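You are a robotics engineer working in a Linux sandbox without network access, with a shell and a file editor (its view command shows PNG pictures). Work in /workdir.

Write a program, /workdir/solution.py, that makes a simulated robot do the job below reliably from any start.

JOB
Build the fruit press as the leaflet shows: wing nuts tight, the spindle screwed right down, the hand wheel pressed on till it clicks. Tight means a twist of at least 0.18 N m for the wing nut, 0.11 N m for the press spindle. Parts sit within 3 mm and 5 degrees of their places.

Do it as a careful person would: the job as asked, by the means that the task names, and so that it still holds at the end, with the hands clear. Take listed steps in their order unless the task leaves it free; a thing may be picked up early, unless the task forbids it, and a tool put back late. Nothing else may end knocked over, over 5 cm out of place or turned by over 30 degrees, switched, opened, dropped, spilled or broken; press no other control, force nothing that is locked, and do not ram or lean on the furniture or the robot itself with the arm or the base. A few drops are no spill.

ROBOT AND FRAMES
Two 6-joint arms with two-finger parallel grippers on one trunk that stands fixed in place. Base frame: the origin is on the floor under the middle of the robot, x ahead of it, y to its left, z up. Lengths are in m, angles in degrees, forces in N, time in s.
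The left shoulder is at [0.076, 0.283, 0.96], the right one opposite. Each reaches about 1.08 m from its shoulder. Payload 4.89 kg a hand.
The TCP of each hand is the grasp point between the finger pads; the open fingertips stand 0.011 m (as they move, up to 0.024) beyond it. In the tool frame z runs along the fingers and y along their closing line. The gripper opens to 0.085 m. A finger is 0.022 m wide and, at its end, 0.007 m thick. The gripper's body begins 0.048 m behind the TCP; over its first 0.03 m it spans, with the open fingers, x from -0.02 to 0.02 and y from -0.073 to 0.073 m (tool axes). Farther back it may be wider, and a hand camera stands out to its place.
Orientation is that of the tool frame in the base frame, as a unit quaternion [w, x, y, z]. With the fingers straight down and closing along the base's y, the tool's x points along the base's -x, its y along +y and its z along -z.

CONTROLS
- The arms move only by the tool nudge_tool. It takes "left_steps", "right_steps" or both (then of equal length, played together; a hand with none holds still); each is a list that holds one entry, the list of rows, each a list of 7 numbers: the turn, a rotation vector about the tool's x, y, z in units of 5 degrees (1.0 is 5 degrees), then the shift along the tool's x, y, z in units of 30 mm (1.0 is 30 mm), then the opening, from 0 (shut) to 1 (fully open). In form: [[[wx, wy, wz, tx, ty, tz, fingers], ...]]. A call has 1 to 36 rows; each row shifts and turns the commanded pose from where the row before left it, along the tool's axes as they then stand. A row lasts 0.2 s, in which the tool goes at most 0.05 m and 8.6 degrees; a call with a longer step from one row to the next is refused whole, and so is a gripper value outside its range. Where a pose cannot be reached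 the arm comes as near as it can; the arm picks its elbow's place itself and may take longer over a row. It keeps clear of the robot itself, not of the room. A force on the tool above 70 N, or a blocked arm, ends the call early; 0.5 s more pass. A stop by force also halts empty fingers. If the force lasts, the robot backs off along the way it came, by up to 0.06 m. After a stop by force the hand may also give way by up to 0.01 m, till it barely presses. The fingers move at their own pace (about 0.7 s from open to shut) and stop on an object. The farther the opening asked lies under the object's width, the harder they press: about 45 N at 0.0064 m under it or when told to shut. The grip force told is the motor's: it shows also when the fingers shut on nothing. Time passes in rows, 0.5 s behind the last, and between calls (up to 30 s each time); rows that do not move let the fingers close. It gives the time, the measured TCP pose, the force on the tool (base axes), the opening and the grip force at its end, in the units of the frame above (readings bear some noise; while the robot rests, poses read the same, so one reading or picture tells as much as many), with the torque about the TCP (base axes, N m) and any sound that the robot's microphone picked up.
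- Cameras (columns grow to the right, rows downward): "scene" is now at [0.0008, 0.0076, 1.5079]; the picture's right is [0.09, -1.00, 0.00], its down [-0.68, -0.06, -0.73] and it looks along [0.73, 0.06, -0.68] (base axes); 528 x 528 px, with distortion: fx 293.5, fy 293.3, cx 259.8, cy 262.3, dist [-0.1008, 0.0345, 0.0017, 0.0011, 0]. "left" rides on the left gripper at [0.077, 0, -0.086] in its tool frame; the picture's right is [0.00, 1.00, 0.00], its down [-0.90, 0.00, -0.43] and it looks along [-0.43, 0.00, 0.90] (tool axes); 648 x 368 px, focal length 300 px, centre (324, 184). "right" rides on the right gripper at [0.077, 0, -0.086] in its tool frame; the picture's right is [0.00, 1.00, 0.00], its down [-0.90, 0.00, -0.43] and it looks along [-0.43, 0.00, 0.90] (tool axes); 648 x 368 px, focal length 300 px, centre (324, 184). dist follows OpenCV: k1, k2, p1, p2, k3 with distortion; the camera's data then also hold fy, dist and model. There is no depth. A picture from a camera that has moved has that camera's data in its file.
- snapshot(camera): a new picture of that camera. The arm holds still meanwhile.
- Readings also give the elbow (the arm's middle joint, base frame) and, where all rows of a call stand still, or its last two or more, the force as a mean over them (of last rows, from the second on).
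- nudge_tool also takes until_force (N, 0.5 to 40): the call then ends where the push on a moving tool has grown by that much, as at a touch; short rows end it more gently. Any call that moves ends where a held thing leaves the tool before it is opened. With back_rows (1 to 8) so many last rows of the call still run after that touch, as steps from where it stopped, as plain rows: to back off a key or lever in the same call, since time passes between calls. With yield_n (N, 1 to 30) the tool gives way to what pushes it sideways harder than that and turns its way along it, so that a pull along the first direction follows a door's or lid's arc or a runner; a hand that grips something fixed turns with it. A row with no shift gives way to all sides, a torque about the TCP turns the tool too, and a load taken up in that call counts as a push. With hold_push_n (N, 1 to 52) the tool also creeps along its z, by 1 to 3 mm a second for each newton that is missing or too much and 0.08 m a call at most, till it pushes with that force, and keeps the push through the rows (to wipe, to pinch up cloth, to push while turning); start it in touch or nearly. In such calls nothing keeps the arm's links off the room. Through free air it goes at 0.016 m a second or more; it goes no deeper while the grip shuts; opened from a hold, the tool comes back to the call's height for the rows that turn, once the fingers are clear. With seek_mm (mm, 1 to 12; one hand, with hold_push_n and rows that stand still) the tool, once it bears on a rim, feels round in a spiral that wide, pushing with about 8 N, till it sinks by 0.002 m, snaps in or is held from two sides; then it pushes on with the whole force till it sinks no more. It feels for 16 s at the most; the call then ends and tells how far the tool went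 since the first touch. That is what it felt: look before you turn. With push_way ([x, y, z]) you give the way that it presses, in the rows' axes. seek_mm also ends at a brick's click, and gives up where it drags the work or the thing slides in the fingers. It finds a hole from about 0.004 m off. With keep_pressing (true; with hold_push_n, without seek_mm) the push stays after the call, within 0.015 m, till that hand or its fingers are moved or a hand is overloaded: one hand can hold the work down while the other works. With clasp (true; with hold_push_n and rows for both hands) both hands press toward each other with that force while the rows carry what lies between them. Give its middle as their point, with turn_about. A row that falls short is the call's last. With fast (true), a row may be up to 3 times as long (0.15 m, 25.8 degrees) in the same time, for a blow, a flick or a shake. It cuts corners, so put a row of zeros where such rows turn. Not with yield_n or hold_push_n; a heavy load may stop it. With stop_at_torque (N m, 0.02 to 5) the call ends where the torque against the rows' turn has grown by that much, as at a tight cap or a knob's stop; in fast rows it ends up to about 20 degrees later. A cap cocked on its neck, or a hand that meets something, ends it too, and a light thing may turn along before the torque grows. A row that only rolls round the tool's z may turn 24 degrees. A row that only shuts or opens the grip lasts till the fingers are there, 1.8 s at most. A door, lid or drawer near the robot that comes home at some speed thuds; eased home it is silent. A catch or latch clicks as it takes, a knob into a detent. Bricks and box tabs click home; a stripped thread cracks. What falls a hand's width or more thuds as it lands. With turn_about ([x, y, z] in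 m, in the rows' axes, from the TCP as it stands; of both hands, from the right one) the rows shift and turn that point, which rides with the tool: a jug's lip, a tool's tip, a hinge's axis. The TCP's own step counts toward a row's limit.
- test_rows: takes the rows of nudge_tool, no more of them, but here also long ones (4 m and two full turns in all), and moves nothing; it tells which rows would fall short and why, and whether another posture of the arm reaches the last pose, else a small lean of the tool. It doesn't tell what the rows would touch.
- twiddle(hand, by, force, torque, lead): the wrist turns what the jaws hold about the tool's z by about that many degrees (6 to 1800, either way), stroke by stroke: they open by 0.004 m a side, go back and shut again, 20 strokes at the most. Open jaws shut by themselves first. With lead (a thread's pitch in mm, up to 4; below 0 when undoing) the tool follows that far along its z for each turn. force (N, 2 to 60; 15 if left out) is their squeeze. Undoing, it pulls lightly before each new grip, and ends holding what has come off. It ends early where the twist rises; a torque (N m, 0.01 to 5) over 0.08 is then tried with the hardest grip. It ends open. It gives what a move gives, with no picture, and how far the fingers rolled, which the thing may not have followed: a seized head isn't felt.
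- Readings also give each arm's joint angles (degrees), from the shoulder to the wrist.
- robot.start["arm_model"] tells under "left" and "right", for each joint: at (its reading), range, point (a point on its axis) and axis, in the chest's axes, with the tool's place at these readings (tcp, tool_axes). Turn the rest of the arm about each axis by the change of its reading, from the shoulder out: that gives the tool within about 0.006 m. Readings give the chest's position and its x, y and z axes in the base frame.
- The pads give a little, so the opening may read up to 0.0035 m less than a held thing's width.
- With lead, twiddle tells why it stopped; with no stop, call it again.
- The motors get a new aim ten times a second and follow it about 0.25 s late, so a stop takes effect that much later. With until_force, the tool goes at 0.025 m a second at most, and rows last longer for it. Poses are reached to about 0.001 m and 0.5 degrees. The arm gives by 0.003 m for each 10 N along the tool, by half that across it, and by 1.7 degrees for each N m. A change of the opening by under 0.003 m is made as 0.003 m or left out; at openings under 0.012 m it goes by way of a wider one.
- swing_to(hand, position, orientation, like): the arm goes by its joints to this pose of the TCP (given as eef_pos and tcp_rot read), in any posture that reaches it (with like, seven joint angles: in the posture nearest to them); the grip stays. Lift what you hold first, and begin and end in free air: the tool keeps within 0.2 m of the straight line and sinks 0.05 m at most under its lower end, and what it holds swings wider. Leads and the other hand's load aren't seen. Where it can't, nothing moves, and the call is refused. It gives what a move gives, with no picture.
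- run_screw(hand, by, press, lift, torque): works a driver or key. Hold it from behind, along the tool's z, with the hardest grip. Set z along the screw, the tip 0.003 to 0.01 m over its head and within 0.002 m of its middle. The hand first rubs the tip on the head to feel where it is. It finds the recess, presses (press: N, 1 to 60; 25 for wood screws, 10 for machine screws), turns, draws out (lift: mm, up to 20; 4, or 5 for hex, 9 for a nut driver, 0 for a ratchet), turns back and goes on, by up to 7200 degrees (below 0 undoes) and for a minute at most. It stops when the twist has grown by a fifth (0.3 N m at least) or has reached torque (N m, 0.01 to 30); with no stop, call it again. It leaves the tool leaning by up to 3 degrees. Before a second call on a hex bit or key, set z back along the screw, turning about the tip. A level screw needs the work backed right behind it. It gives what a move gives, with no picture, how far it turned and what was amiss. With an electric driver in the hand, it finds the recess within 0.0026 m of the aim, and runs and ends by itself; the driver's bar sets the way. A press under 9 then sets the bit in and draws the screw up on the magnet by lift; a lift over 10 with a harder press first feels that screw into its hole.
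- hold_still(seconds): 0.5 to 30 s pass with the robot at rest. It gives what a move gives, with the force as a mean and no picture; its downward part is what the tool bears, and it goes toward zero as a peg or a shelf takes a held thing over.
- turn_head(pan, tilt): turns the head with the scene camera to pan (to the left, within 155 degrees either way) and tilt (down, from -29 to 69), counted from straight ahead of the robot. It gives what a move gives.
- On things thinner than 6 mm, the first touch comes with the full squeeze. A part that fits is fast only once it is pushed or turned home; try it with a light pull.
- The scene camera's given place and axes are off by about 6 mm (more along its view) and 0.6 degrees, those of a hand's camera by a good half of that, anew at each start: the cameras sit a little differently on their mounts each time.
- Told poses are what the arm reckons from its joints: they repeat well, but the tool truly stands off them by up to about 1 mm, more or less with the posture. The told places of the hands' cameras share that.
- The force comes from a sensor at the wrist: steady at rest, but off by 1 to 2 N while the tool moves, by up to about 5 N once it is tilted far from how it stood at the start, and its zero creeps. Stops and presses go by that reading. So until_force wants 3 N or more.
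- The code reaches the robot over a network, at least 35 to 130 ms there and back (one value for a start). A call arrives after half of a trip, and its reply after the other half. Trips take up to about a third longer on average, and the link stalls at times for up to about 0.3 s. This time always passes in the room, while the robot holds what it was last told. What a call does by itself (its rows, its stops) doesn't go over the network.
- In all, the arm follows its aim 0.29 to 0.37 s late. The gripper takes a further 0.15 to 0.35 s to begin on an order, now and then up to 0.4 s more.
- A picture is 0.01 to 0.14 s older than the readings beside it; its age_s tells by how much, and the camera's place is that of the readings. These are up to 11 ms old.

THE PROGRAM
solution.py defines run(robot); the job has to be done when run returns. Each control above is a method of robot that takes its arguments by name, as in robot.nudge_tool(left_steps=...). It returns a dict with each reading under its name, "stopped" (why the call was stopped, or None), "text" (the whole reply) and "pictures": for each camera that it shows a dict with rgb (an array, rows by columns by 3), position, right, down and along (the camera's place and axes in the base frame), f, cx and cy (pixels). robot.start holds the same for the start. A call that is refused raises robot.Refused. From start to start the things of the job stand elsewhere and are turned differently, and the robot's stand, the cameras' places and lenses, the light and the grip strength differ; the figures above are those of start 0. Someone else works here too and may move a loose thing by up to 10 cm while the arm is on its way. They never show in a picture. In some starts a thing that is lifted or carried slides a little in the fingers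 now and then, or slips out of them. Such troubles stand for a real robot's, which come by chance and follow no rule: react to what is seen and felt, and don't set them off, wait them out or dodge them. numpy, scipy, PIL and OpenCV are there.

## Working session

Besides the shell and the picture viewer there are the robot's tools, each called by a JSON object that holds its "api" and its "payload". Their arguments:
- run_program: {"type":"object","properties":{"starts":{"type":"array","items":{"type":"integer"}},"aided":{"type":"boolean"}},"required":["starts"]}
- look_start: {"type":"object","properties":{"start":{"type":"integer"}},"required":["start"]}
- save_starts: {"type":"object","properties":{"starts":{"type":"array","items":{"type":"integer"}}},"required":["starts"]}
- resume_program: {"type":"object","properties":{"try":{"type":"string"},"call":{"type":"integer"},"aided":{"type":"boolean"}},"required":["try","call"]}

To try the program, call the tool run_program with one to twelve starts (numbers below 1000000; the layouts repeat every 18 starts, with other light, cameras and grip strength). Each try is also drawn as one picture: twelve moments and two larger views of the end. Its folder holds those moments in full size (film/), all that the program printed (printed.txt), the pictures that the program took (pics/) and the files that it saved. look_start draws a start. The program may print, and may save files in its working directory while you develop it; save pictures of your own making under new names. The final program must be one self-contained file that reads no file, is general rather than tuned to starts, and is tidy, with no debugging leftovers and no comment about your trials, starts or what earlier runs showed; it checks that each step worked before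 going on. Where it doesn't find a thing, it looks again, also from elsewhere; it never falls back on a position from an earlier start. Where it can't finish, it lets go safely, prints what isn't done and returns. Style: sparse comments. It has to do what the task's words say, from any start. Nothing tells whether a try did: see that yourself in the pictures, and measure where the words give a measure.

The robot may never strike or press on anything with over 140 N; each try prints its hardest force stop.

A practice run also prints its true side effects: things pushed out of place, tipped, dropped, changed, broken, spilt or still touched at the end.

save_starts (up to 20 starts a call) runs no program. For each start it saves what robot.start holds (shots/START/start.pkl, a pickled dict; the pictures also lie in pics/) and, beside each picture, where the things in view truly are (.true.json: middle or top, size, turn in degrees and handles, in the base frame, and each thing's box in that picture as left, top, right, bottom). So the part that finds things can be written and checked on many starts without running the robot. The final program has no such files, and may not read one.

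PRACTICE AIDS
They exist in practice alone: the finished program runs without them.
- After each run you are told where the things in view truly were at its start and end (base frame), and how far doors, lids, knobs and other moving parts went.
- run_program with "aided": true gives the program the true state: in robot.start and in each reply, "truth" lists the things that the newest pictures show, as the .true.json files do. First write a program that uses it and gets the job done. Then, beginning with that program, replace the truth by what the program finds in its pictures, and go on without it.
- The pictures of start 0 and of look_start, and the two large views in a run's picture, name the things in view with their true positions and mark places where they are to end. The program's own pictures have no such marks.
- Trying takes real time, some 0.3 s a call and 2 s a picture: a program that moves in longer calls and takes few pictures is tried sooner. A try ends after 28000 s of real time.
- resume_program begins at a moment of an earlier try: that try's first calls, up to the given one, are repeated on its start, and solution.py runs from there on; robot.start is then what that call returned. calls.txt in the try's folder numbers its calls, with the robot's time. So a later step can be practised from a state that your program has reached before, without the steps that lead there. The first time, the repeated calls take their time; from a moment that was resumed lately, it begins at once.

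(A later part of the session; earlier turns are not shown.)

```bash
cd /workdir; cat src/30_parts.py src/40_find.py
```

```text
# ---------------------------------------------------------------- the parts

TABLE = 0.740
BOARD = 10 * MM


def green(r, g, b):
    return (g > 1.08 * r) & (g > 0.95 * b)


def red(r, g, b):
    return (r > 1.9 * g) & (b > 0.55 * g)


def wood(r, g, b):
    return (r > 1.05 * g) & (r < 2.4 * g) & (g > 1.1 * b)


def brass(r, g, b):
    return (r > g) & (r < 2.4 * g) & (g > 1.3 * b)


def steel(r, g, b):
    return (r < 1.55 * g) & (g < 1.6 * b) & (g < 1.1 * r)


class Grip:
    """Where the fingers take a part: the tool's pose in the part's frame, the width, and a cost."""

    def __init__(self, point, across, approach, width, depth, aside, cost):
        R = np.c_[np.cross(across, approach), across, approach]
        self.point, self.width, self.cost = np.array(point) * MM, width * MM, cost
        self.T = pose(self.point + R @ [aside * MM, 0, depth * MM - fingertip(self.width)], R)


def grips(point, across, width, depths, leans=range(-60, 61, 10), cost=0.0, asides=(0,)):
    """A fan of grips, leaning about the closing line; depths are fingertip depths in mm, best first."""
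    return [Grip(point, side * across, turn(across, lean) @ -Z, width, depth, aside,
                 cost + abs(lean) / 60 + (depths[0] - depth) / 12 + abs(aside) / 24)
            for depth, lean, aside, side in itertools.product(depths, leans, asides, (1, -1))]


class Part:
    """turns: how many ways round it looks the same (0: round); ends: its height, if its two ends are alike.
    lies: the ways it can lie other than upright."""

    def __init__(self, name, shape, colour, paint, turns=1, ends=0, lies=(), grips=(), weight=0.5):
        self.name, self.shape, self.colour, self.paint = name, shape, colour, np.array(paint, float) * MM
        self.turns, self.ends, self.lies, self.weight = turns, ends, lies, weight
        self.grips = sorted(grips, key=lambda grip: grip.cost)
        self.skin = shape.solids.skin(7 * MM if turns != 1 else 20 * MM)
        self.middle = (self.skin.min(0) + self.skin.max(0)) / 2
        self.radius = np.linalg.norm(self.skin - self.middle, axis=1).max()
        self.alike = [pose(R=turn(Z, a)) for a in np.arange(0, 360, 360 / (turns or 24))]
        if ends:
            self.alike += [S @ pose(Z * ends * MM, turn(X, 180)) for S in self.alike]

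    def foot(self, R):
        """How far the part, turned by R, reaches below its origin."""
        return -(self.skin @ R[2]).min() if self.grips else 0


def ring(r, z, n=12):
    return [turn(Z, a) @ [r, 0, z] for a in np.arange(0, 360, 360 / n)]


def base_part():
    s = Shape(3)
    for k in range(10):
        R = turn(Z, 36 * k)
        for x, half, bright in ((52.4, 16, 1), (56.1, 15, -1), (67.9, 15, 1), (71.7, 21, -1)):
            s.line(R @ [x, -half, 58.3], R @ [x, half, 58.3], bright * R @ X)
        for side in (-1, 1):
            s.line(R @ [60, side * 17.4, 58.3], R @ [68, side * 17.4, 58.3], side * R @ Y)
    s.circle(88.5, 52.1, bright=1, arc=(-170, 170))
    for arc in ((-170, -102), (-78, 78), (102, 170)):
        s.circle(92.8, 52.1, arc=arc)
    s.cylinder(92, 29, 38, rims=False, sides=False)
    s.cylinder(92, 38, 51.5, bore=88.5, rims=False, sides=False).cylinder(74, 38, 57.5, bore=53, rims=False, sides=False)
    s.box((-119, -14, 27), (-88, 14, 48), edges=False)
    for foot in ((0, -107), (0, 107), *itertools.product((-65, 65), (-46, 46))):
        s.cylinder(10, 0, 29, at=foot, rims=False, sides=False)
    for y in (-1, 1):
        s.box((-15.6, y * 88, 29), (15.6, y * 123.6, 49.5), edges=False)
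        s.cylinder(4.9, 52, 174, at=(0, y * 108), rims=False).cylinder(3.9, 174, 187, at=(0, y * 108), rims=False)
        s.path([(-15.6, y * 93, 49.6), (-15.6, y * 123.6, 49.6), (15.6, y * 123.6, 49.6), (15.6, y * 93, 49.6)])
    return Part('base', s, green, ring(90, 52))


def board_part(name):
    s = Shape(5).box((-140, -135, 0), (140, 135, 10), edges=False)
    s.path([(-140, -135, 10), (140, -135, 10), (140, 135, 10), (-140, 135, 10), (-140, -135, 10)])
    if name == 'rack':
        for x in (-30.8, -49, -95.8, -114):
            s.box((x - 3.2, -130, 10), (x + 3.2, 130, 30), edges=False)
            s.path([(x - 3.5, -130, 30.3), (x + 3.5, -130, 30.3), (x + 3.5, 130, 30.3), (x - 3.5, 130, 30.3),
                    (x - 3.5, -130, 30.3)])
            for side in (-3.5, 3.5):
                s.line((x + side, -130, 10), (x + side, 130, 10))
        for x in (25, 95):
            s.cylinder(4.7, 10, 38, at=(x, -90), rims=False, sides=False)
    else:
        s.cylinder(14.4, 10, 44.6, 7.5, SOCKET[:2] / MM, rims=False).circle(14.4, 44.6, SOCKET[:2] / MM)
        for y in (-65, 65):
            s.box((90, y - 5, 10), (130, y + 5, 22), edges=False)
    return Part(name, s, None, [])


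def table_part():
    s = Shape(12).box((-350, -600, -30), (350, 600, -10), edges=False)
    return Part('table', s.path([(50, -600, 0), (-350, -600, 0), (-350, 600, 0), (50, 600, 0)]), None, [])


def leaflet_part():
    s, R = Shape(6), turn(Y, 29.5)
    s.box((0, -212, 0), (150, 212, 302), R, edges=False)
    for height in (0, 8, 95, 183):
        s.line(R @ [0, -202, height] + 3 * Z, R @ [0, 202, height] + 3 * Z)
    for y in (-210, -202, -101, 0, 101, 202, 210):
        s.line(R @ [0, y, 8] + 3 * Z, R @ [0, y, 200] + 3 * Z)
    return Part('leaflet', s, steel, [R @ [0, y, z] + 3 * Z for y in range(-195, 200, 30) for z in (4, 100)])


def crossbar_part():
    s = Shape(3).box((-16, -123, 0), (16, 123, 18), edges=False).cylinder(14.2, 18, 28, rims=False, sides=False)
    for z, side in itertools.product((0, 18), (-1, 1)):
        s.line((side * 15.9, -108, z), (side * 15.9, 108, z))
        s.circle(15.9, z, (0, side * 108), arc=(0, side * 180) if side > 0 else (180, 360))
        s.circle(5.4, z, (0, side * 108), bright=1)
    s.circle(14.2, 27.7).circle(7.3, 27.7, bright=1)
    holds = [g for y, cost in ((0, 0), (-25, 0.5), (25, 0.5)) for g in grips((0, y, 11), X, 32, (9, 4, 0), cost=cost)]
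    return Part('crossbar', s, green, [(0, y, 18) for y in (-90, -60, -30, 30, 60, 90)], 2, grips=holds, weight=5.5)


def nut_part():
    s = Shape(1.5).cylinder(8.85, 0, 12, bore=4.2, rims=False).circle(8.85, 12).circle(4.6, 11.6, bright=1).circle(8.7, 0)
    for side in (-1, 1):
        s.box((side * 9, -2, 2), (side * 15, 2, 13), edges=False).box((side * 14, -2, 9), (side * 21.5, 2, 20), edges=False)
        for y in (-1.8, 1.8):
            s.path([(side * x, y, z) for x, z in ((9, 13), (14, 21), (20.5, 20), (22, 12), (13, 2))])
        s.line((side * 20.5, -2, 20), (side * 20.5, 2, 20))
    holds = grips((0, 0, 7), Y, 18, (5, 2), asides=(0, -6, 6)) + grips((0, 0, 15), X, 44, (8, 3), cost=0.5)
    holds += grips((22, 0, 16), Y, 4, (5, 0), cost=1.5)
    return Part('wing nut', s, brass, ring(7, 12, 8) + [(17, 0, 20), (-17, 0, 20)], 2,
                lies=[turn(X, 90) @ turn(Z, 17), turn(X, 90) @ turn(Z, -17), turn(X, 180), turn(Y, 48)], grips=holds)


def stave_part():
    holds = grips((0, 0, 85), X, 10, (9, 3), (0, -7, 7, -15, 15, -22, 22, -30, 30, -45, 45, -60, 60))
    holds += grips((0, 0, 82), Y, 33, (10, 2), cost=1.0)
    for z, leans in ((74, range(40, 91, 10)), (50, (70, 80, 90))):
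        for lean in leans:
            # For a stave that lies flat: the pads' lowest corners stay 3 mm above what it lies on.
            depth = (2 - 11 * math.cos(math.radians(lean))) / math.sin(math.radians(lean))
            holds += grips((0, 0, z), Y, 33, (depth,), (-lean, lean), 1.2) + grips((0, 0, z), X, 10, (5,), (-lean, lean), 1.0)
    paint = [(0, y, z) for y in (-10, 0, 10) for z in (0, 95)]
    paint += [(x, y, z) for x, y in ((5, 0), (-5, 0), (0, 16.5), (0, -16.5)) for z in (15, 47, 80)]
    return Part('stave', Shape().box((-5, -16.3, 0.2), (5, 16.3, 94.8)), wood, paint, 2, 95, [turn(X, 90), turn(Y, 90)], holds)


def wheel_part():
    s = Shape(3).cylinder(42.3, 3.5, 6.5, bore=32.7, rims=False, sides=False).circle(42.5, 5).circle(32.5, 5)
    s.cylinder(13, 0, 25.5, rims=False).cylinder(9, 25.5, 29.3, rims=False, sides=False).circle(13, 25.5).circle(9, 29.3)
    return Part('hand wheel', s, red, ring(37.5, 9) + ring(5, 29, 4), 0, lies=[turn(X, 150)],
                grips=grips((0, 0, 20), Y, 26, (8, 4, 0)))


SOCKET = np.array([34, 19, 10]) * MM
SLOTS = (-39.9 * MM, -104.9 * MM)
TABLETOP, BASE, RACK, TRAY = table_part(), base_part(), board_part('rack'), board_part('tray')
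LEAFLET, CROSSBAR, NUT, STAVE, WHEEL = leaflet_part(), crossbar_part(), nut_part(), stave_part(), wheel_part()
STRAINER = Part('strainer', Shape(3).cylinder(51, 0, 70, bore=48.3, rims=False).circle(51, 70).circle(48.3, 70).circle(51, 0)
                .cylinder(48.3, 0, 30, rims=False, sides=False), steel, ring(49.6, 70), 0, lies=[turn(X, 90)],
                grips=grips((0, 49.3, 57), Y, 3.5, (12,), (0, -15, 15, -30, 30, -45, 45)), weight=3.7)
PLATE = Part('plate', Shape(3).cylinder(45.9, 0, 13.3).cylinder(12.7, 13.3, 74), wood, ring(35, 13) + ring(6, 74, 4), 0,
             lies=[turn(X, 119)], grips=grips((0, 0, 63), Y, 25.5, (10,), range(-90, 91, 10)))
HOOP = Part('hoop', Shape(3).cylinder(75.8, 0, 20, bore=70, rims=False).cylinder(70, 15, 20, bore=59.8, rims=False, sides=False)
            .circle(75.8, 20).circle(59.8, 20).circle(75.8, 0), green, ring(68, 20), 0,
            grips=grips((0, 67.5, 14), Y, 17, (7, 4, 1), (0, -15, 15, -30, 30)), weight=2.4)
TUBE = Part('spacer tube', Shape(2).cylinder(10, 0, 105, bore=5.3, rims=False).circle(9.9, 0).circle(9.9, 105)
            .circle(5.3, 0, bright=1).circle(5.3, 105, bright=1), steel, ring(8, 105, 6) + ring(8, 0, 6) + ring(10, 52, 6), 0, 105,
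            [turn(X, 90)], grips((0, 0, 93), Y, 20, (10, 4, -1)) + grips((0, 0, 65), Y, 20, (6, 2), (-90, -75, 75, 90), 1.0))
SPINDLE = Part('spindle', Shape(2).cylinder(14.8, 74, 92, rims=False).circle(14, 74).circle(14, 92).circle(5, 92).circle(3, 106)
               .cylinder(5, 92, 105, rims=False).cylinder(6, 0, 74, rims=False), steel, ring(10, 92, 8) + ring(14.8, 83, 8), 0,
               lies=[turn(X, 84), turn(X, 90)], grips=grips((0, 0, 83), Y, 29.5, (14, 8, 2)))


# ---------------------------------------------------------------- finding things

class Sweep:
    """The edges of several views, laid onto level planes over a part of the table."""

    def __init__(self, views, lo, hi, res=1.25 * MM):
        self.views, self.lo, self.res = views, np.array(lo[:2]), res
        self.size = ((np.array(hi[:2]) - self.lo) / res / 2).astype(int) * 2
        self.planes = {}

    def plane(self, height):
        """Twice the edges' direction as cosine and sine, weighted by their trust."""
        w, h = self.size
        total = np.zeros((3, h, w), np.float32)
        xs, ys = np.arange(w, dtype=np.float32)[None], np.arange(h, dtype=np.float32)[:, None]
        for view in self.views:
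            K = np.array([[view.f, 0, view.centre[0]], [0, view.f, view.centre[1]], [0, 0, 1]])
            H = K @ inv(view.T)[:3] @ [[self.res, 0, self.lo[0]], [0, self.res, self.lo[1]], [0, 0, height], [0, 0, 1]]
            H = H.astype(np.float32)
            depth = H[2, 0] * xs + H[2, 1] * ys + H[2, 2]
            u, v = ((H[k, 0] * xs + H[k, 1] * ys + H[k, 2]) / np.maximum(depth, 0.03) for k in (0, 1))
            a, b, c, seen = (layer / FINE for layer in cv2.split(cv2.remap(view.ridges, u, v, cv2.INTER_LINEAR)))
            fresh = (cv2.remap(view.fresh, u, v, cv2.INTER_LINEAR) / np.float32(255)) ** 2
            ux, uy, vx, vy = H[0, 0] - u * H[2, 0], H[0, 1] - u * H[2, 1], H[1, 0] - v * H[2, 0], H[1, 1] - v * H[2, 1]
            px, py = a * ux + b * vx, b * ux + c * vx
            xx, xy, yy = px * ux + py * vx, px * uy + py * vy, (a * uy + 2 * b * vy) * uy + c * vy * vy
            seen *= fresh * (depth > 0.05) / (1 + np.square(np.square(depth / 0.4)))
            weight = seen * fresh * (a + c) / (np.maximum(xx + yy, cv2.magnitude(yy - xx, 2 * xy)) + 1e-6)
            total += [(yy - xx) * weight, -2 * xy * weight, seen]
        return total[:2] / (total[2] + 0.5)

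    def scores(self, points, tangents, grain):
        """For each place on a grid that is so many times coarser: how well edge points round it match."""
        w, h = self.size // grain
        total = np.zeros((h, w), np.float32)
        cells = np.round(points[:, :2] / self.res / grain).astype(int).tolist()
        levels = np.round(points[:, 2] / self.res / grain / 2).astype(int).tolist()
        twice = 2 * np.arctan2(tangents[:, 1], tangents[:, 0])
        for (i, j), level, *ks in zip(cells, levels, np.cos(twice).tolist(), np.sin(twice).tolist()):
            if abs(i) < w and abs(j) < h:
                if level not in self.planes:
                    self.planes[level] = [cv2.pyrDown(plane) if grain > 1 else plane
                                          for plane in self.plane(level * self.res * grain * 2)]
                to = total[max(0, -j):h - max(0, j), max(0, -i):w - max(0, i)]
                for plane, k in zip(self.planes[level], ks):
                    cv2.scaleAdd(plane[max(0, j):h + min(0, j), max(0, i):w + min(0, i)], k / len(cells), to, to)
        return total

    def peaks(self, part, ways, floors, span=None):
        """The best matching poses among those that rest in one of the ways on one of the floors."""
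        grain = 1 + (len(ways) > 5)
        best = np.full(self.size[::-1] // grain, -1, np.float32)
        which, poses, self.planes = np.zeros(best.shape, np.int32), [], {}
        for R in ways:
            points, tangents = upper_edges(part, R)
            for yaw, floor in itertools.product(yaws(part, R, span, (1 + 2 * grain) * MM), floors):
                T = pose((floor + part.foot(R)) * Z - turn(Z, yaw) @ R @ part.middle * [1, 1, 0], turn(Z, yaw) @ R)
                score = self.scores(apply(T, points), tangents @ T[:3, :3].T, grain)
                np.putmask(which, score > best, len(poses))
                best = cv2.max(best, score)
                poses.append(T)
        js, is_ = np.nonzero(best == cv2.dilate(best, np.ones((9 - 2 * grain,) * 2)))
        for n in np.argsort(-best[js, is_])[:400]:
            xy = self.lo + np.array([is_[n], js[n]]) * self.res * grain
            yield Thing(part, shifted(poses[which[js[n], is_[n]]], [*xy, 0]))


def upper_edges(part, R, most=64):
    """The level edges of a part that show from most sides above it, as points and tangents."""
    rows = part.shape.edges
    rows = rows[np.abs(rows[:, 3:6] @ R[2]) < 0.75]
    eyes = [part.middle + R.T @ eye for eye in np.array(ring(0.13, 0.28, 5))]
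    rows = rows[np.mean([~part.shape.solids.hide(eye, rows[:, :3]) for eye in eyes], 0) > 0.7]
    for _, r, heights in part.shape.outlines if abs(R[2, 2]) < 0.75 else ():
        for side in (-r, r):
            sides = [[*(unit(np.cross(Z, R[2])) * side + Z * z), *Z, 0, 0, 0] for z in heights]
            rows = np.vstack([rows, sides])
    rows = rows[np.linspace(0, len(rows) - 1, min(most, len(rows))).astype(int)]
    return rows[:, :3], rows[:, 3:6]


def yaws(part, R, span, step):
    """All directions that a part can face, so that its ends move by about a step from one to the next."""
    level = abs(R[2, 2]) > 0.999
    if level and not part.turns:
        return [0]
    span = span or (0, 360 / part.turns if level else 180 if part.ends and abs(R[2, 2]) < 0.01 else 360)
    length = np.linalg.norm(((part.skin - part.middle) @ R.T)[:, :2], axis=1).max()
    return np.arange(*span, 30 if not part.turns and abs(R[2, 2]) > 0.95 else np.degrees(step / length))


def rests(part, tier):
    """The ways in which a part may rest: upright, then lying on a flat, then leaning anyhow."""
    if tier < 2:
        return [np.eye(3)] if tier == 0 else list(part.lies) or [turn(X, 180)]
    step = np.degrees(5.5 * MM / part.radius)
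    tilts = np.arange(90 if part.ends else 180 if part.lies else 30, step / 2, -step)
    return [turn(X, tilt) @ turn(Z, roll) for tilt in tilts
            for roll in (np.arange(0, 180, 22.5 / np.sin(np.radians(tilt)) ** 0.7) if part is NUT else (0, 90)[:part.turns or 1])]


def painted(part, T, views, clutter=Solids()):
    """The share of the part's visible sample points that have its colour."""
    if part.colour is None:
        return 1.0
    points = apply(T, part.paint)
    hidden = clutter + part.shape.solids.moved(T)
    colours = [view.colours(points)[view.sees(points, hidden)] for view in views]
    colours = np.vstack(colours + [np.zeros((1, 3))])
    return part.colour(*colours.T).mean()


def best_views(views, point, count):
    """The views that see the point from nearest by."""
    seeing = [v for v in views if v.sees(np.array([point]), Solids())[0] and v.inside(v.project(point), 15)]
    return sorted(seeing, key=lambda v: np.linalg.norm(v.T[:3, 3] - point))[:count]


class Thing:
    def __init__(self, part, T, score=1.0):
        self.part, self.T, self.score = part, T, score
        self.built = False

    @property
    def solids(self):
        return self.part.shape.solids.moved(self.T)

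    @property
    def middle(self):
        return apply(self.T, self.part.middle)

    @property
    def top(self):
        return np.r_[self.middle[:2], apply(self.T, self.part.skin)[:, 2].max()]


def solids_of(things):
    return sum((thing.solids for thing in things), Solids())


def joined(things, T):
    """Upright things as one shape in the frame T."""
    shape = Shape(3)
    for thing in things:
        P, own = inv(T) @ thing.T, thing.part.shape
        shape.solids += own.solids.moved(P)
        ways = (own.edges[:, 3:].reshape(-1, 3) @ P[:3, :3].T).reshape(-1, 6)
        shape.edges = np.vstack([shape.edges, np.c_[apply(P, own.edges[:, :3]), ways]])
        shape.outlines += [(apply(P, [*at, 0])[:2], r, heights * P[2, 2] + P[2, 3]) for at, r, heights in own.outlines]
    return shape


def scattered(thing, count):
    """Poses a few mm and degrees round a thing's, on the same level."""
    luck = np.random.default_rng(0)
    spin = 0.025 / thing.part.radius * 8
    return [pose(thing.middle + luck.normal(0, 2.5 * MM, 3) * [1, 1, 0], turn(Z, luck.normal(0, spin))) @ shifted(thing.T, -thing.middle)
            for _ in range(count)]


def settle(part, T, views, clutter, slack=3, reaches=(3, 2, 2), lean=None):
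    """Fit a resting part, and rate it by its edges and its colour."""
    views = best_views(views, Thing(part, T).top, 7) if part.grips else views
    lean = lean or (1.5 if np.abs(T[2, :3]).max() > 0.999 else 5)
    found = fit(part.shape, T, views, (slack, slack, min(lean, 3), lean, lean, 6), clutter, reaches, part.middle)
    enough = min(1, found.count / (min(len(views), 2) * 0.2 * len(part.shape.edges) + 1))
    return Thing(part, found.T, found.score * enough * min(1, 0.3 + painted(part, found.T, views, clutter)))


def possible(thing, others, overlap=2.8 * MM):
    """Whether a thing is over the table and clear of the others."""
    if not thing.part.grips:
        return True
    skin = apply(thing.T, thing.part.skin)
    solids = solids_of(others).near(thing.middle, thing.part.radius)
    tops = [other.solids for other in others if other.part is TABLETOP]
    return solids.distance(np.vstack([skin, (skin + thing.middle) / 2])).min() > -overlap and \
        all(top.distance(np.array([[*thing.middle[:2], TABLE - 0.02]])) < 0 for top in tops)


def find(part, sweep, ways, floors, known, count, least, span=None):
    """Up to so many more things of a kind, the best first."""
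    clutter, loosely = solids_of(known), len(ways) > 5
    guesses = (guess for guess in sweep.peaks(part, ways, floors, span) if possible(guess, known, (4.5 + 2 * loosely) * MM))
    guesses = [settle(part, guess.T, sweep.views, clutter, *(4, (5, 3, 2, 2), 10) * loosely)
               for guess in itertools.islice(guesses, (14 if part.grips else 1) + 4 * count)]
    found = []
    for thing in sorted(guesses, key=lambda thing: -thing.score):
        if thing.score > 0.6 * least and len(found) < count and possible(thing, known + found, 4.5 * MM):
            clutter = solids_of(known + found)
            loose = settle(part, thing.T, sweep.views, clutter, 4, (7, 5, 3, 2, 2), 12 if part.grips else 1)
            thing = loose if loose.score > max(thing.score + 0.05, least + 0.08) else thing
            if thing.score > least and possible(thing, known + found):
                found.append(thing)
    return found
```

```bash
cd /workdir; cat src/50_arm.py src/60_cell.py
```

```text
# ---------------------------------------------------------------- an arm

FULL = 0.085
SHOULDER = np.array([0.06, 0.42, 0.96])
UPPER, FORE, SIDESTEP, WRIST, HAND = 0.425, 0.392, 0.134, 0.1, 0.242
MAX_ROLL = 172
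STRETCH = 3 * MM


class Mishap(Exception):
    pass


class Slipped(Mishap):
    pass


class Arm:
    def __init__(self, robot, side):
        self.robot, self.side = robot, side
        self.mirror = np.array([1, 1 if side == 'left' else -1, 1])
        self.camera, self.heard = Camera(), ''
        self.held = self.hold = self.grip = self.span = self.base = None
        self.read(robot.start)
        self.aim, self.opening = self.T, min(self.width, FULL)
        picture = robot.start['pictures'][side]
        self.mount = inv(self.T) @ pose(picture['position'], camera_axes(picture))

    def read(self, reply):
        w, *xyz = reply[self.side + '_tcp_rot']
        self.T = pose(reply[self.side + '_eef_pos'], Rotation.from_quat([*xyz, w]).as_matrix())
        self.width = reply[self.side + '_width']
        self.force = np.array(reply[self.side + '_contact_force'])
        self.torque = np.array(reply[self.side + '_wrist_torque'])
        self.heard += ''.join(line for line in reply['text'].splitlines() if line.startswith('heard'))
        if 'heard' in reply['text']: log('  HEARD', [line for line in reply['text'].splitlines() if 'heard' in line])  #dbg
        self.reply = reply  #dbg
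        return reply

    @property
    def emptied(self):
        return self.held is not None and self.width < 1.2 * MM

    def posture(self, T):
        """The reach to spare, the last joint's angle, and points along the wrist and the forearm."""
        p, x, y, z = (T[:3, k] * self.mirror for k in (3, 0, 1, 2))
        centre = p - HAND * z - SHOULDER
        a = math.atan2(centre[1], centre[0]) + math.asin(min(1, SIDESTEP / math.hypot(*centre[:2])))
        out, side = np.array([math.cos(a), math.sin(a), 0]), np.array([-math.sin(a), math.cos(a), 0])
        w = np.array([-z[2] * side[1], z[2] * side[0], z[0] * side[1] - z[1] * side[0]])
        sine = math.hypot(*w)
        w /= max(sine, 1e-9)
        joint = centre - WRIST * w
        r, h = joint @ out, joint[2]
        far = math.hypot(r, h)
        spare = min(UPPER + FORE - far, far - 0.3, sine - 0.4)
        rise = math.atan2(h, r) + math.acos(min(1, max(-1, (far ** 2 + UPPER ** 2 - FORE ** 2) / (2 * far * UPPER))))
        elbow, end = UPPER * (out * math.cos(rise) + Z * math.sin(rise)), joint + SIDESTEP * side
        spine = [centre - 0.05 * w, joint, joint - 0.02 * w, joint + 0.07 * side, end, end + 0.02 * side,
                 0.8 * end + 0.2 * elbow, 0.6 * end + 0.4 * elbow]
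        roll = math.degrees(math.atan2(-(y @ w) * self.mirror[1], -(x @ w)))
        return spare, roll, (np.array(spine) + SHOULDER) * self.mirror

    def outward(self, p):
        return unit((p - SHOULDER * self.mirror) * [1, 1, 0])

    def rolled(self, p, z, roll):
        """The pose at p that points along z with the last joint at this angle."""
        T = pose(p, align(-Z, z) @ np.diag([-1.0, 1, -1]))
        return T @ pose(R=turn(Z, (self.posture(T)[1] - roll) * self.mirror[1]))

    def reaches(self, T):
        spare, roll, _ = self.posture(T)
        return spare >= STRETCH and abs(roll) <= MAX_ROLL

    def within_reach(self, T, lean):
        """The pose, leant outward by up to so many degrees and then drawn back, till the arm reaches it."""
        out = self.outward(T[:3, 3])
        for _ in range(12):
            lack = STRETCH - self.posture(T)[0]
            if lack <= 0:
                break
            by = min(lean, np.degrees((lack + 0.3 * MM) / HAND))
            lean -= by
            T = pose(T[:3, 3] - out * (0 if by else lack + 0.3 * MM), turn(np.cross(out, Z), by) @ T[:3, :3])
        return T

    def between(self, A, B, step, swing=7.0):
        """Poses from A to B by a way round that the last joint can go."""
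        a, b = self.posture(A)[1], self.posture(B)[1]
        tip = rotvec(align(A[:3, 2], B[:3, 2]))
        n = math.ceil(max(gap(A, B) / step, (abs(b - a) + np.degrees(np.linalg.norm(tip))) / swing, 1e-3))
        return [self.rolled(A[:3, 3] + t * (B[:3, 3] - A[:3, 3]), from_rotvec(t * tip) @ A[:3, 2], a + t * (b - a))
                for t in np.arange(1, n) / n] + [B]

    def rows(self, poses):
        """At most 36 rows, where they end, and the poses that are left over."""
        rows, A = [], self.aim
        for k, B in enumerate(poses):
            step = inv(A) @ B
            w = rotvec(step[:3, :3])
            only_rolls = np.hypot(*w[:2]) + gap(A, B) < 1e-9
            n = math.ceil(max(np.degrees(np.linalg.norm(w)) / (23 if only_rolls else 8.4), gap(A, B) / 0.049, 1e-3))
            if len(rows) + n > 36 and rows:
                return rows, A, poses[k:]
            for i in range(n):
                shift = from_rotvec(-w * i / n) @ step[:3, 3] / n
                rows.append(np.r_[np.degrees(w) / 5 / n, shift / 0.03, self.opening / FULL].tolist())
            A = B
        return rows, A, []

    def play(self, poses, **options):
        """Run through the poses; tells why the arm stopped, if it did."""
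        while poses:
            rows, self.aim, poses = self.rows(poses)
            stopped = self.read(self.robot.nudge_tool(**{self.side + '_steps': [rows]}, **options))['stopped']
            if stopped or 'hold_push_n' in options or gap(self.T, self.aim) > 8 * MM or twist(self.T, self.aim) > 3:
                log('   resync', self.side, diff(self.aim, self.T), (stopped or '')[:95], self.force)  #dbg
                self.aim = self.T
            if self.emptied or self.held and self.width < self.span - 4 * MM:
                self.span = self.width
                raise Slipped(f'the {self.held.part.name} slipped')
            if stopped:
                return stopped
        return None

    def go(self, poses, **options):
        """Move through free air and come to rest."""
        stopped = self.play(poses + poses[-1:], **options)
        if stopped:
            raise Mishap(f'the arm stopped: {stopped}')
        if np.abs(self.T - self.aim)[:3, 3].max() > 0.9 * MM or twist(self.T, self.aim) > 0.7:
            log('   trim', self.side, diff(self.aim, self.T))  #dbg
            self.aim = self.T

    def slide(self, goal, step, **options):
        return self.play(self.between(self.aim, goal, step), **options)

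    def wound(self, T):
        """The last joint's angle, counted the way a screw is tightened."""
        return -self.posture(T)[1] * self.mirror[1]

    def roll(self, by, step, **options):
        n = math.ceil(abs(by) / step + 1e-6)
        return self.play([self.aim @ pose(R=turn(Z, by * k / n)) for k in range(1, n + 1)], **options)

    def push_down(self, force, **options):
        self.play([self.aim] * 14, hold_push_n=force, push_way=(-self.aim[2, :3]).tolist(), **options)
        log('  push', force, options, self.force, [l[:200] for l in self.reply['text'].splitlines() if not l.startswith(('left', 'right', 'chest', 'head', 'time'))])  #dbg

    def twiddle(self, **options):
        reply = self.read(self.robot.twiddle(hand=self.side, **options))
        self.aim, self.opening = self.T, self.width
        return reply['stopped'] or ''

    def fingers(self, opening):
        self.opening = min(opening, FULL)
        return self.play([self.aim])

    def look(self):
        picture = self.robot.snapshot(camera=self.side)['pictures'][self.side]
        self.T = pose(self.T[:3, 3], camera_axes(picture) @ self.mount[:3, :3].T)
        return View(picture, self.camera, self.T @ self.mount, self.T, self.width)


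# ---------------------------------------------------------------- moving about and looking

SURE, LIKELY, HINT = 0.46, 0.36, 0.28
ARM_RADIUS, LOOSE_HEIGHT = 0.055, 0.12
COUNTS = {TABLETOP: 1, RACK: 1, TRAY: 1, LEAFLET: 1, HOOP: 1, CROSSBAR: 1, STRAINER: 1, PLATE: 1, WHEEL: 1, TUBE: 2,
          SPINDLE: 1, STAVE: 10, NUT: 2}
LEFT_SIDE = (RACK, LEAFLET, HOOP, TUBE, STAVE)
FLOORS = TABLE + np.array([0, 10, 22, 30]) * MM


def slab(top):
    return Solids([[1.1, 0, top - 0.1, *np.eye(3).ravel(), 0.6, 1.2, 0.1, -1]])


def levelled(T, height):
    return pose([*T[:2, 3], height], turn(Z, heading(T[:3, 0])))


def backed(T, by):
    return shifted(T, -by * T[:3, 2])


class Cell:
    """The two arms and what is known of the table."""

    def __init__(self, robot):
        self.arms = self.left, self.right = Arm(robot, 'left'), Arm(robot, 'right')
        self.things, self.base, self.busy = [], None, None
        self.surveyed, self.unseen = False, 0.2
        self.rolls = {arm: itertools.cycle([(140, -10), (70, -90), (20, -140)]) for arm in self.arms}

    def clutter(self, *without):
        return solids_of(thing for thing in self.things if thing not in without)

    def loose(self, part):
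        return [thing for thing in self.things if thing.part is part and not thing.built]

    def missing(self, part):
        return COUNTS[part] - sum(thing is not None and thing.part is part
                                  for thing in self.things + [arm.held for arm in self.arms])

    def room(self, arm, T, clutter, enough):
        """The free room round the arm, its hand and its load at a pose."""
        _, pads, rest = hand_model(round(arm.width / MM))
        points = [pads, rest] + ([apply(arm.hold, arm.held.part.skin)] if arm.held else [])
        return min(clutter.room(apply(T, np.vstack(points)), enough),
                   clutter.room(arm.posture(T)[2], enough + ARM_RADIUS) - ARM_RADIUS)

    def lowest(self, arm, T):
        return self.room(arm, T, slab(TABLE), 1.0)

    def routes(self, arm, goal):
        """Ways to the goal as three legs: up, over and down."""
        luck = np.random.default_rng(0)
        for k in range(60):
            height = self.unseen + (0.02 + 0.025 * k if k < 9 else luck.uniform(0.02, 0.22))
            ends = [shifted(T, Z * max(0, height - self.lowest(arm, T))) for T in (arm.aim, goal)]
            if k >= 9:
                ends = [shifted(T, luck.normal(0, 0.03, 3) * [1, 1, 0]) for T in ends]
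            stops = [arm.aim, *ends, goal]
            lean = 30 if k < 9 else luck.choice([0, 15, 30, 45])
            yield [[arm.within_reach(T, lean) for T in arm.between(A, B, 0.02)] for A, B in zip(stops, stops[1:])]

    def travel(self, arm, goal):
        if self.busy not in (None, arm):
            self.park(self.busy)
        self.busy = arm
        known = self.clutter() + slab(TABLE)
        everything = known + slab(TABLE + self.unseen)
        start, end = (self.room(arm, T, known, 12 * MM) - 1.5 * MM for T in (arm.aim, goal))
        for up, over, down in self.routes(arm, goal):
            if all(self.room(arm, T, clutter, 12 * MM) >= need for leg, clutter, need in
                   ((over, everything, 11 * MM), (up, known, start), (down, known, end)) for T in leg):
                break
        else:
            raise Mishap('no free way for the arm')
        poses = [T for leg in (up, over) if len(leg) > 1 or not np.allclose(leg[0], arm.aim) for T in leg + leg[-1:]]
        if arm.held:
            arm.go(poses or [arm.aim])
            arm.go(down, until_force=7)
        else:
            arm.go(poses + down)

    def park(self, arm):
        spot = arm.rolled(np.array([0.5, 0.5, 1.08]) * arm.mirror, -Z, 0)
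        self.travel(arm, spot)
        if gap(arm.T, spot) > 0.05:
            raise Mishap(f'the {arm.side} arm could not be drawn aside')
        self.busy = None

    def viewpoint(self, arm, point, roll, distance, lean):
        ray = turn(Y, -19) @ Z
        clutter = self.clutter() + slab(TABLE + self.unseen)
        for more, farther in sorted(itertools.product(range(0, 61, 4), range(0, 300, 15)), key=lambda k: 5 * k[0] + k[1]):
            z = turn(np.cross(arm.outward(point), Z), min(lean + more, 62)) @ -Z
            T = pose(point)
            for _ in range(3):
                T = arm.rolled(T[:3, 3], z, roll)
                T[:3, 3] = point - T[:3, :3] @ (arm.mount[:3, 3] + ray * (distance + farther * MM))
            if arm.posture(T)[0] > 8 * MM and self.room(arm, T, clutter, 15 * MM) >= 15 * MM:
                return T
        return None

    def view(self, arm, point, roll, distance=0.27, lean=0):
        """A list with a picture of the point, or an empty one where the arm can't get one."""
        T = self.viewpoint(arm, np.array(point), roll, distance, lean)
        if T is None:
            return []
        self.travel(arm, T)
        view = arm.look()
        if arm.held:
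            view.fingers += arm.held.part.shape.solids.moved(view.tool @ arm.hold)
        return [view]

    def views_round(self, arm, point, rolls, distance=0.24):
        rolls = sorted(rolls, reverse=arm.posture(arm.aim)[1] > 0)
        return [view for roll in rolls for view in self.view(arm, point, roll, distance)]

    def nearest(self, point):
        return self.left if point[1] > -0.06 else self.right

    def move_base(self, T):
        shift = T @ inv(self.base.T)
        for thing in self.things:
            if thing.built:
                thing.T = shift @ thing.T
        self.base.T = T

    def find_base(self):
        views = []
        for arm, x, ys in ((self.left, 0.8, (0.25, 0.1, -0.05)), (self.left, 0.95, (0.0, 0.2, 0.4)), (self.right, 0.8, (-0.1, -0.3))):
            views += [view for y in ys for view in self.view(arm, (x, y, TABLE), 0, 0.4)]
            sweep = Sweep(views, (0.55, -0.45), (1.1, 0.5), 1.5 * MM)
            for thing in find(BASE, sweep, rests(BASE, 0), [TABLE], [], 1, 0.25, (-90, 90)):
                log('base', show(thing.T), thing.score)  #dbg
                return thing
        raise Mishap('the base was not found')

    def relocate_base(self):
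        """Find the base anew, with what stands in it."""
        press = Part('press', joined([thing for thing in self.things if thing.built], self.base.T), green, BASE.paint / MM)
        here, yaw = self.base.middle, heading(self.base.T[:3, 0])
        self.unseen = max(LOOSE_HEIGHT, press.skin[:, 2].max() + 0.01)
        views = self.views_round(self.busy or self.left, here, (-130, -45, 45, 130), 0.35)
        self.unseen = LOOSE_HEIGHT
        sweep = Sweep(views, here - 0.25, here + 0.25, 1.5 * MM)
        for found in find(press, sweep, rests(press, 0), [TABLE], [], 1, 0.25, (yaw - 45, yaw + 45)):
            log('relocated', diff(self.base.T, found.T), found.score)  #dbg
            self.move_base(levelled(found.T, TABLE))
            self.left.base = self.right.base = self.base.T
            return
        raise Mishap('the base was not found again')

    def calibrate(self, arm):
        """Fit the camera's mounting to pictures of the base from all sides."""
        middle = apply(self.base.T, 0.06 * Z)
        views = [view for roll, distance, lean in ((-10, 0.2, 0), (-85, 0.32, 25), (-160, 0.2, 10), (160, 0.3, 0), (80, 0.2, 20))
                 for view in self.view(arm, middle, roll, distance, lean)]
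        found = fit(BASE.shape, levelled(self.base.T, TABLE), views, (6, 6, 0.1, 0.02, 0.02, 2),
                    reaches=(10, 8, 5, 3, 2, 2, 2), camera=arm.camera)
        log('calib', arm.side, show(found.T), f'{found.score:.2f}', diff(np.eye(4), arm.camera.fix))  #dbg
        if found.score < 0.35:
            raise Mishap('the base was not seen clearly')
        arm.base = found.T
        self.move_base(found.T)
        return views

    def area(self, arm):
        return np.sort([self.base.T[:3, 3] + np.array(corner) * arm.mirror
                        for corner in ((-0.27, -0.1, 0), (0.42, 0.66, 0))], axis=0)

    def scan(self, arm, rolls):
        """Pictures of the arm's side of the table."""
        places = [(0.13, 0.07), (0.13, 0.27), (0.08, 0.45), (-0.11, 0.45), (-0.11, 0.27), (-0.11, 0.08)]
        return [view for k, roll in enumerate(rolls) for x, y in places[::(-1) ** k]
                for view in self.view(arm, self.base.T[:3, 3] + np.array([x, y, 0.05]) * arm.mirror, roll, 0.28)]

    def confirm(self, thing):
        """Take a closer look at something that was seen faintly."""
        part, middle = thing.part, thing.middle
        views = self.views_round(self.nearest(middle), middle, (-160, -70, 20, 110), 0.18)
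        views = [view.without(self.things) for view in views]
        if len(views) < 2:
            return None
        tight, loose = (settle(part, thing.T, views, self.clutter(), *how) for how in ((), (5, (8, 6, 4, 3, 2, 2), 15)))
        best = loose if loose.score > tight.score + 0.04 or not possible(tight, self.things) else tight
        best.score *= possible(best, self.things)
        sweep = Sweep(views, middle - part.radius - 0.035, middle + part.radius + 0.035)
        foot = thing.T[2, 3] - part.foot(thing.T[:3, :3])
        floors = FLOORS if foot < FLOORS[-1] + 5 * MM else foot + np.array([-6, 0, 6]) * MM
        for tier in range(3):
            if best.score < 0.55:
                best = (find(part, sweep, rests(part, tier), floors, self.things, 1, best.score + 0.04) or [best])[0]
        log('  confirm', part.name, show(best.T), f'{best.score:.2f}', versus(part, best.T))  #dbg
        return best if best.score > (LIKELY if abs(best.T[2, 2]) > 0.99 else SURE - 0.04) else None

    def detect(self, parts, views, area, tiers, doubt=True, floors=None):
        """Add the missing things of these kinds that the views show."""
        for tier, part in itertools.product(tiers, parts):
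            if not self.missing(part) or tier and not part.grips:
                continue
            sweep = Sweep([view.without(self.things) for view in views] if doubt else views, *area)
            usual = FLOORS[:1 if not part.grips else 4 if part is CROSSBAR or tier == 1 else 2]
            for thing in find(part, sweep, rests(part, tier), usual if floors is None else floors, self.things,
                              self.missing(part) + doubt, HINT if doubt or not part.grips else SURE,
                              (-4, 4) if part is TABLETOP else None if part.grips else (-25, 25)):
                log('  found', tier, part.name, show(thing.T), f'{thing.score:.2f}')  #dbg
                if self.missing(part) and possible(thing, self.things):
                    thing = self.confirm(thing) if part.grips and (thing.score < SURE or tier) else thing
                    self.things += [thing] if thing else []

    def survey_side(self, arm, views=()):
        """Forget the loose things on the arm's side, and find them anew."""
        area = self.area(arm)
        arm.opening = FULL
        views = [*views, *self.scan(arm, next(self.rolls[arm]))]
        self.things = [thing for thing in self.things if thing.built or thing.part is TABLETOP
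                       or (thing.middle[1] > self.base.T[1, 3]) != (arm is self.left)]
        parts = [part for part in COUNTS
                 if (part in LEFT_SIDE) == (arm is self.left) or part is TABLETOP or part.grips and self.surveyed]
        self.detect(parts, views, area, [0], False)
        self.detect(parts, views, area, range(3))

    def look_again(self, part, place):
        """Survey the side on which something went amiss, and search for a part that isn't found so."""
        self.survey_side(self.left if place[1] > self.base.T[1, 3] else self.right)
        if self.missing(part):
            self.search(part, place)

    def survey(self):
        self.park(self.right)
        self.park(self.left)
        self.base = self.find_base()
        self.base.built, self.things = True, [self.base]
        for arm in (self.right, self.left):
            self.survey_side(arm, self.calibrate(arm))
        self.surveyed, self.unseen = True, LOOSE_HEIGHT

    def search(self, part, near=None):
        """Look for missing things of a kind: round a place, then on the press, then all over the table."""
        before, press = self.missing(part), self.base.T[:3, 3]
        self.left.opening = self.right.opening = FULL
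        spots = [(press + 0.08 * Z, 0.11, TABLE + np.arange(0.038, 0.195, 0.012))]
        if near is not None:
            spots.insert(0, (np.r_[max(near[0], press[0] - 0.15), near[1], TABLE + 0.04], 0.2, None))
        for spot, half, floors in spots:
            if self.missing(part) == before:
                views = self.views_round(self.nearest(spot), spot, (-150, -90, -30, 30, 90, 150), 1.5 * half + 0.03)
                self.detect([part], views, (spot - half, spot + half), range(3), floors=floors)
        for rolls, arm in itertools.product(((70, -90), (170, 10, -140)), self.arms[::1 if part in LEFT_SIDE else -1]):
            if self.missing(part) < before or self.loose(part):
                return
            self.detect([part], self.scan(arm, rolls), self.area(arm), range(3))
```

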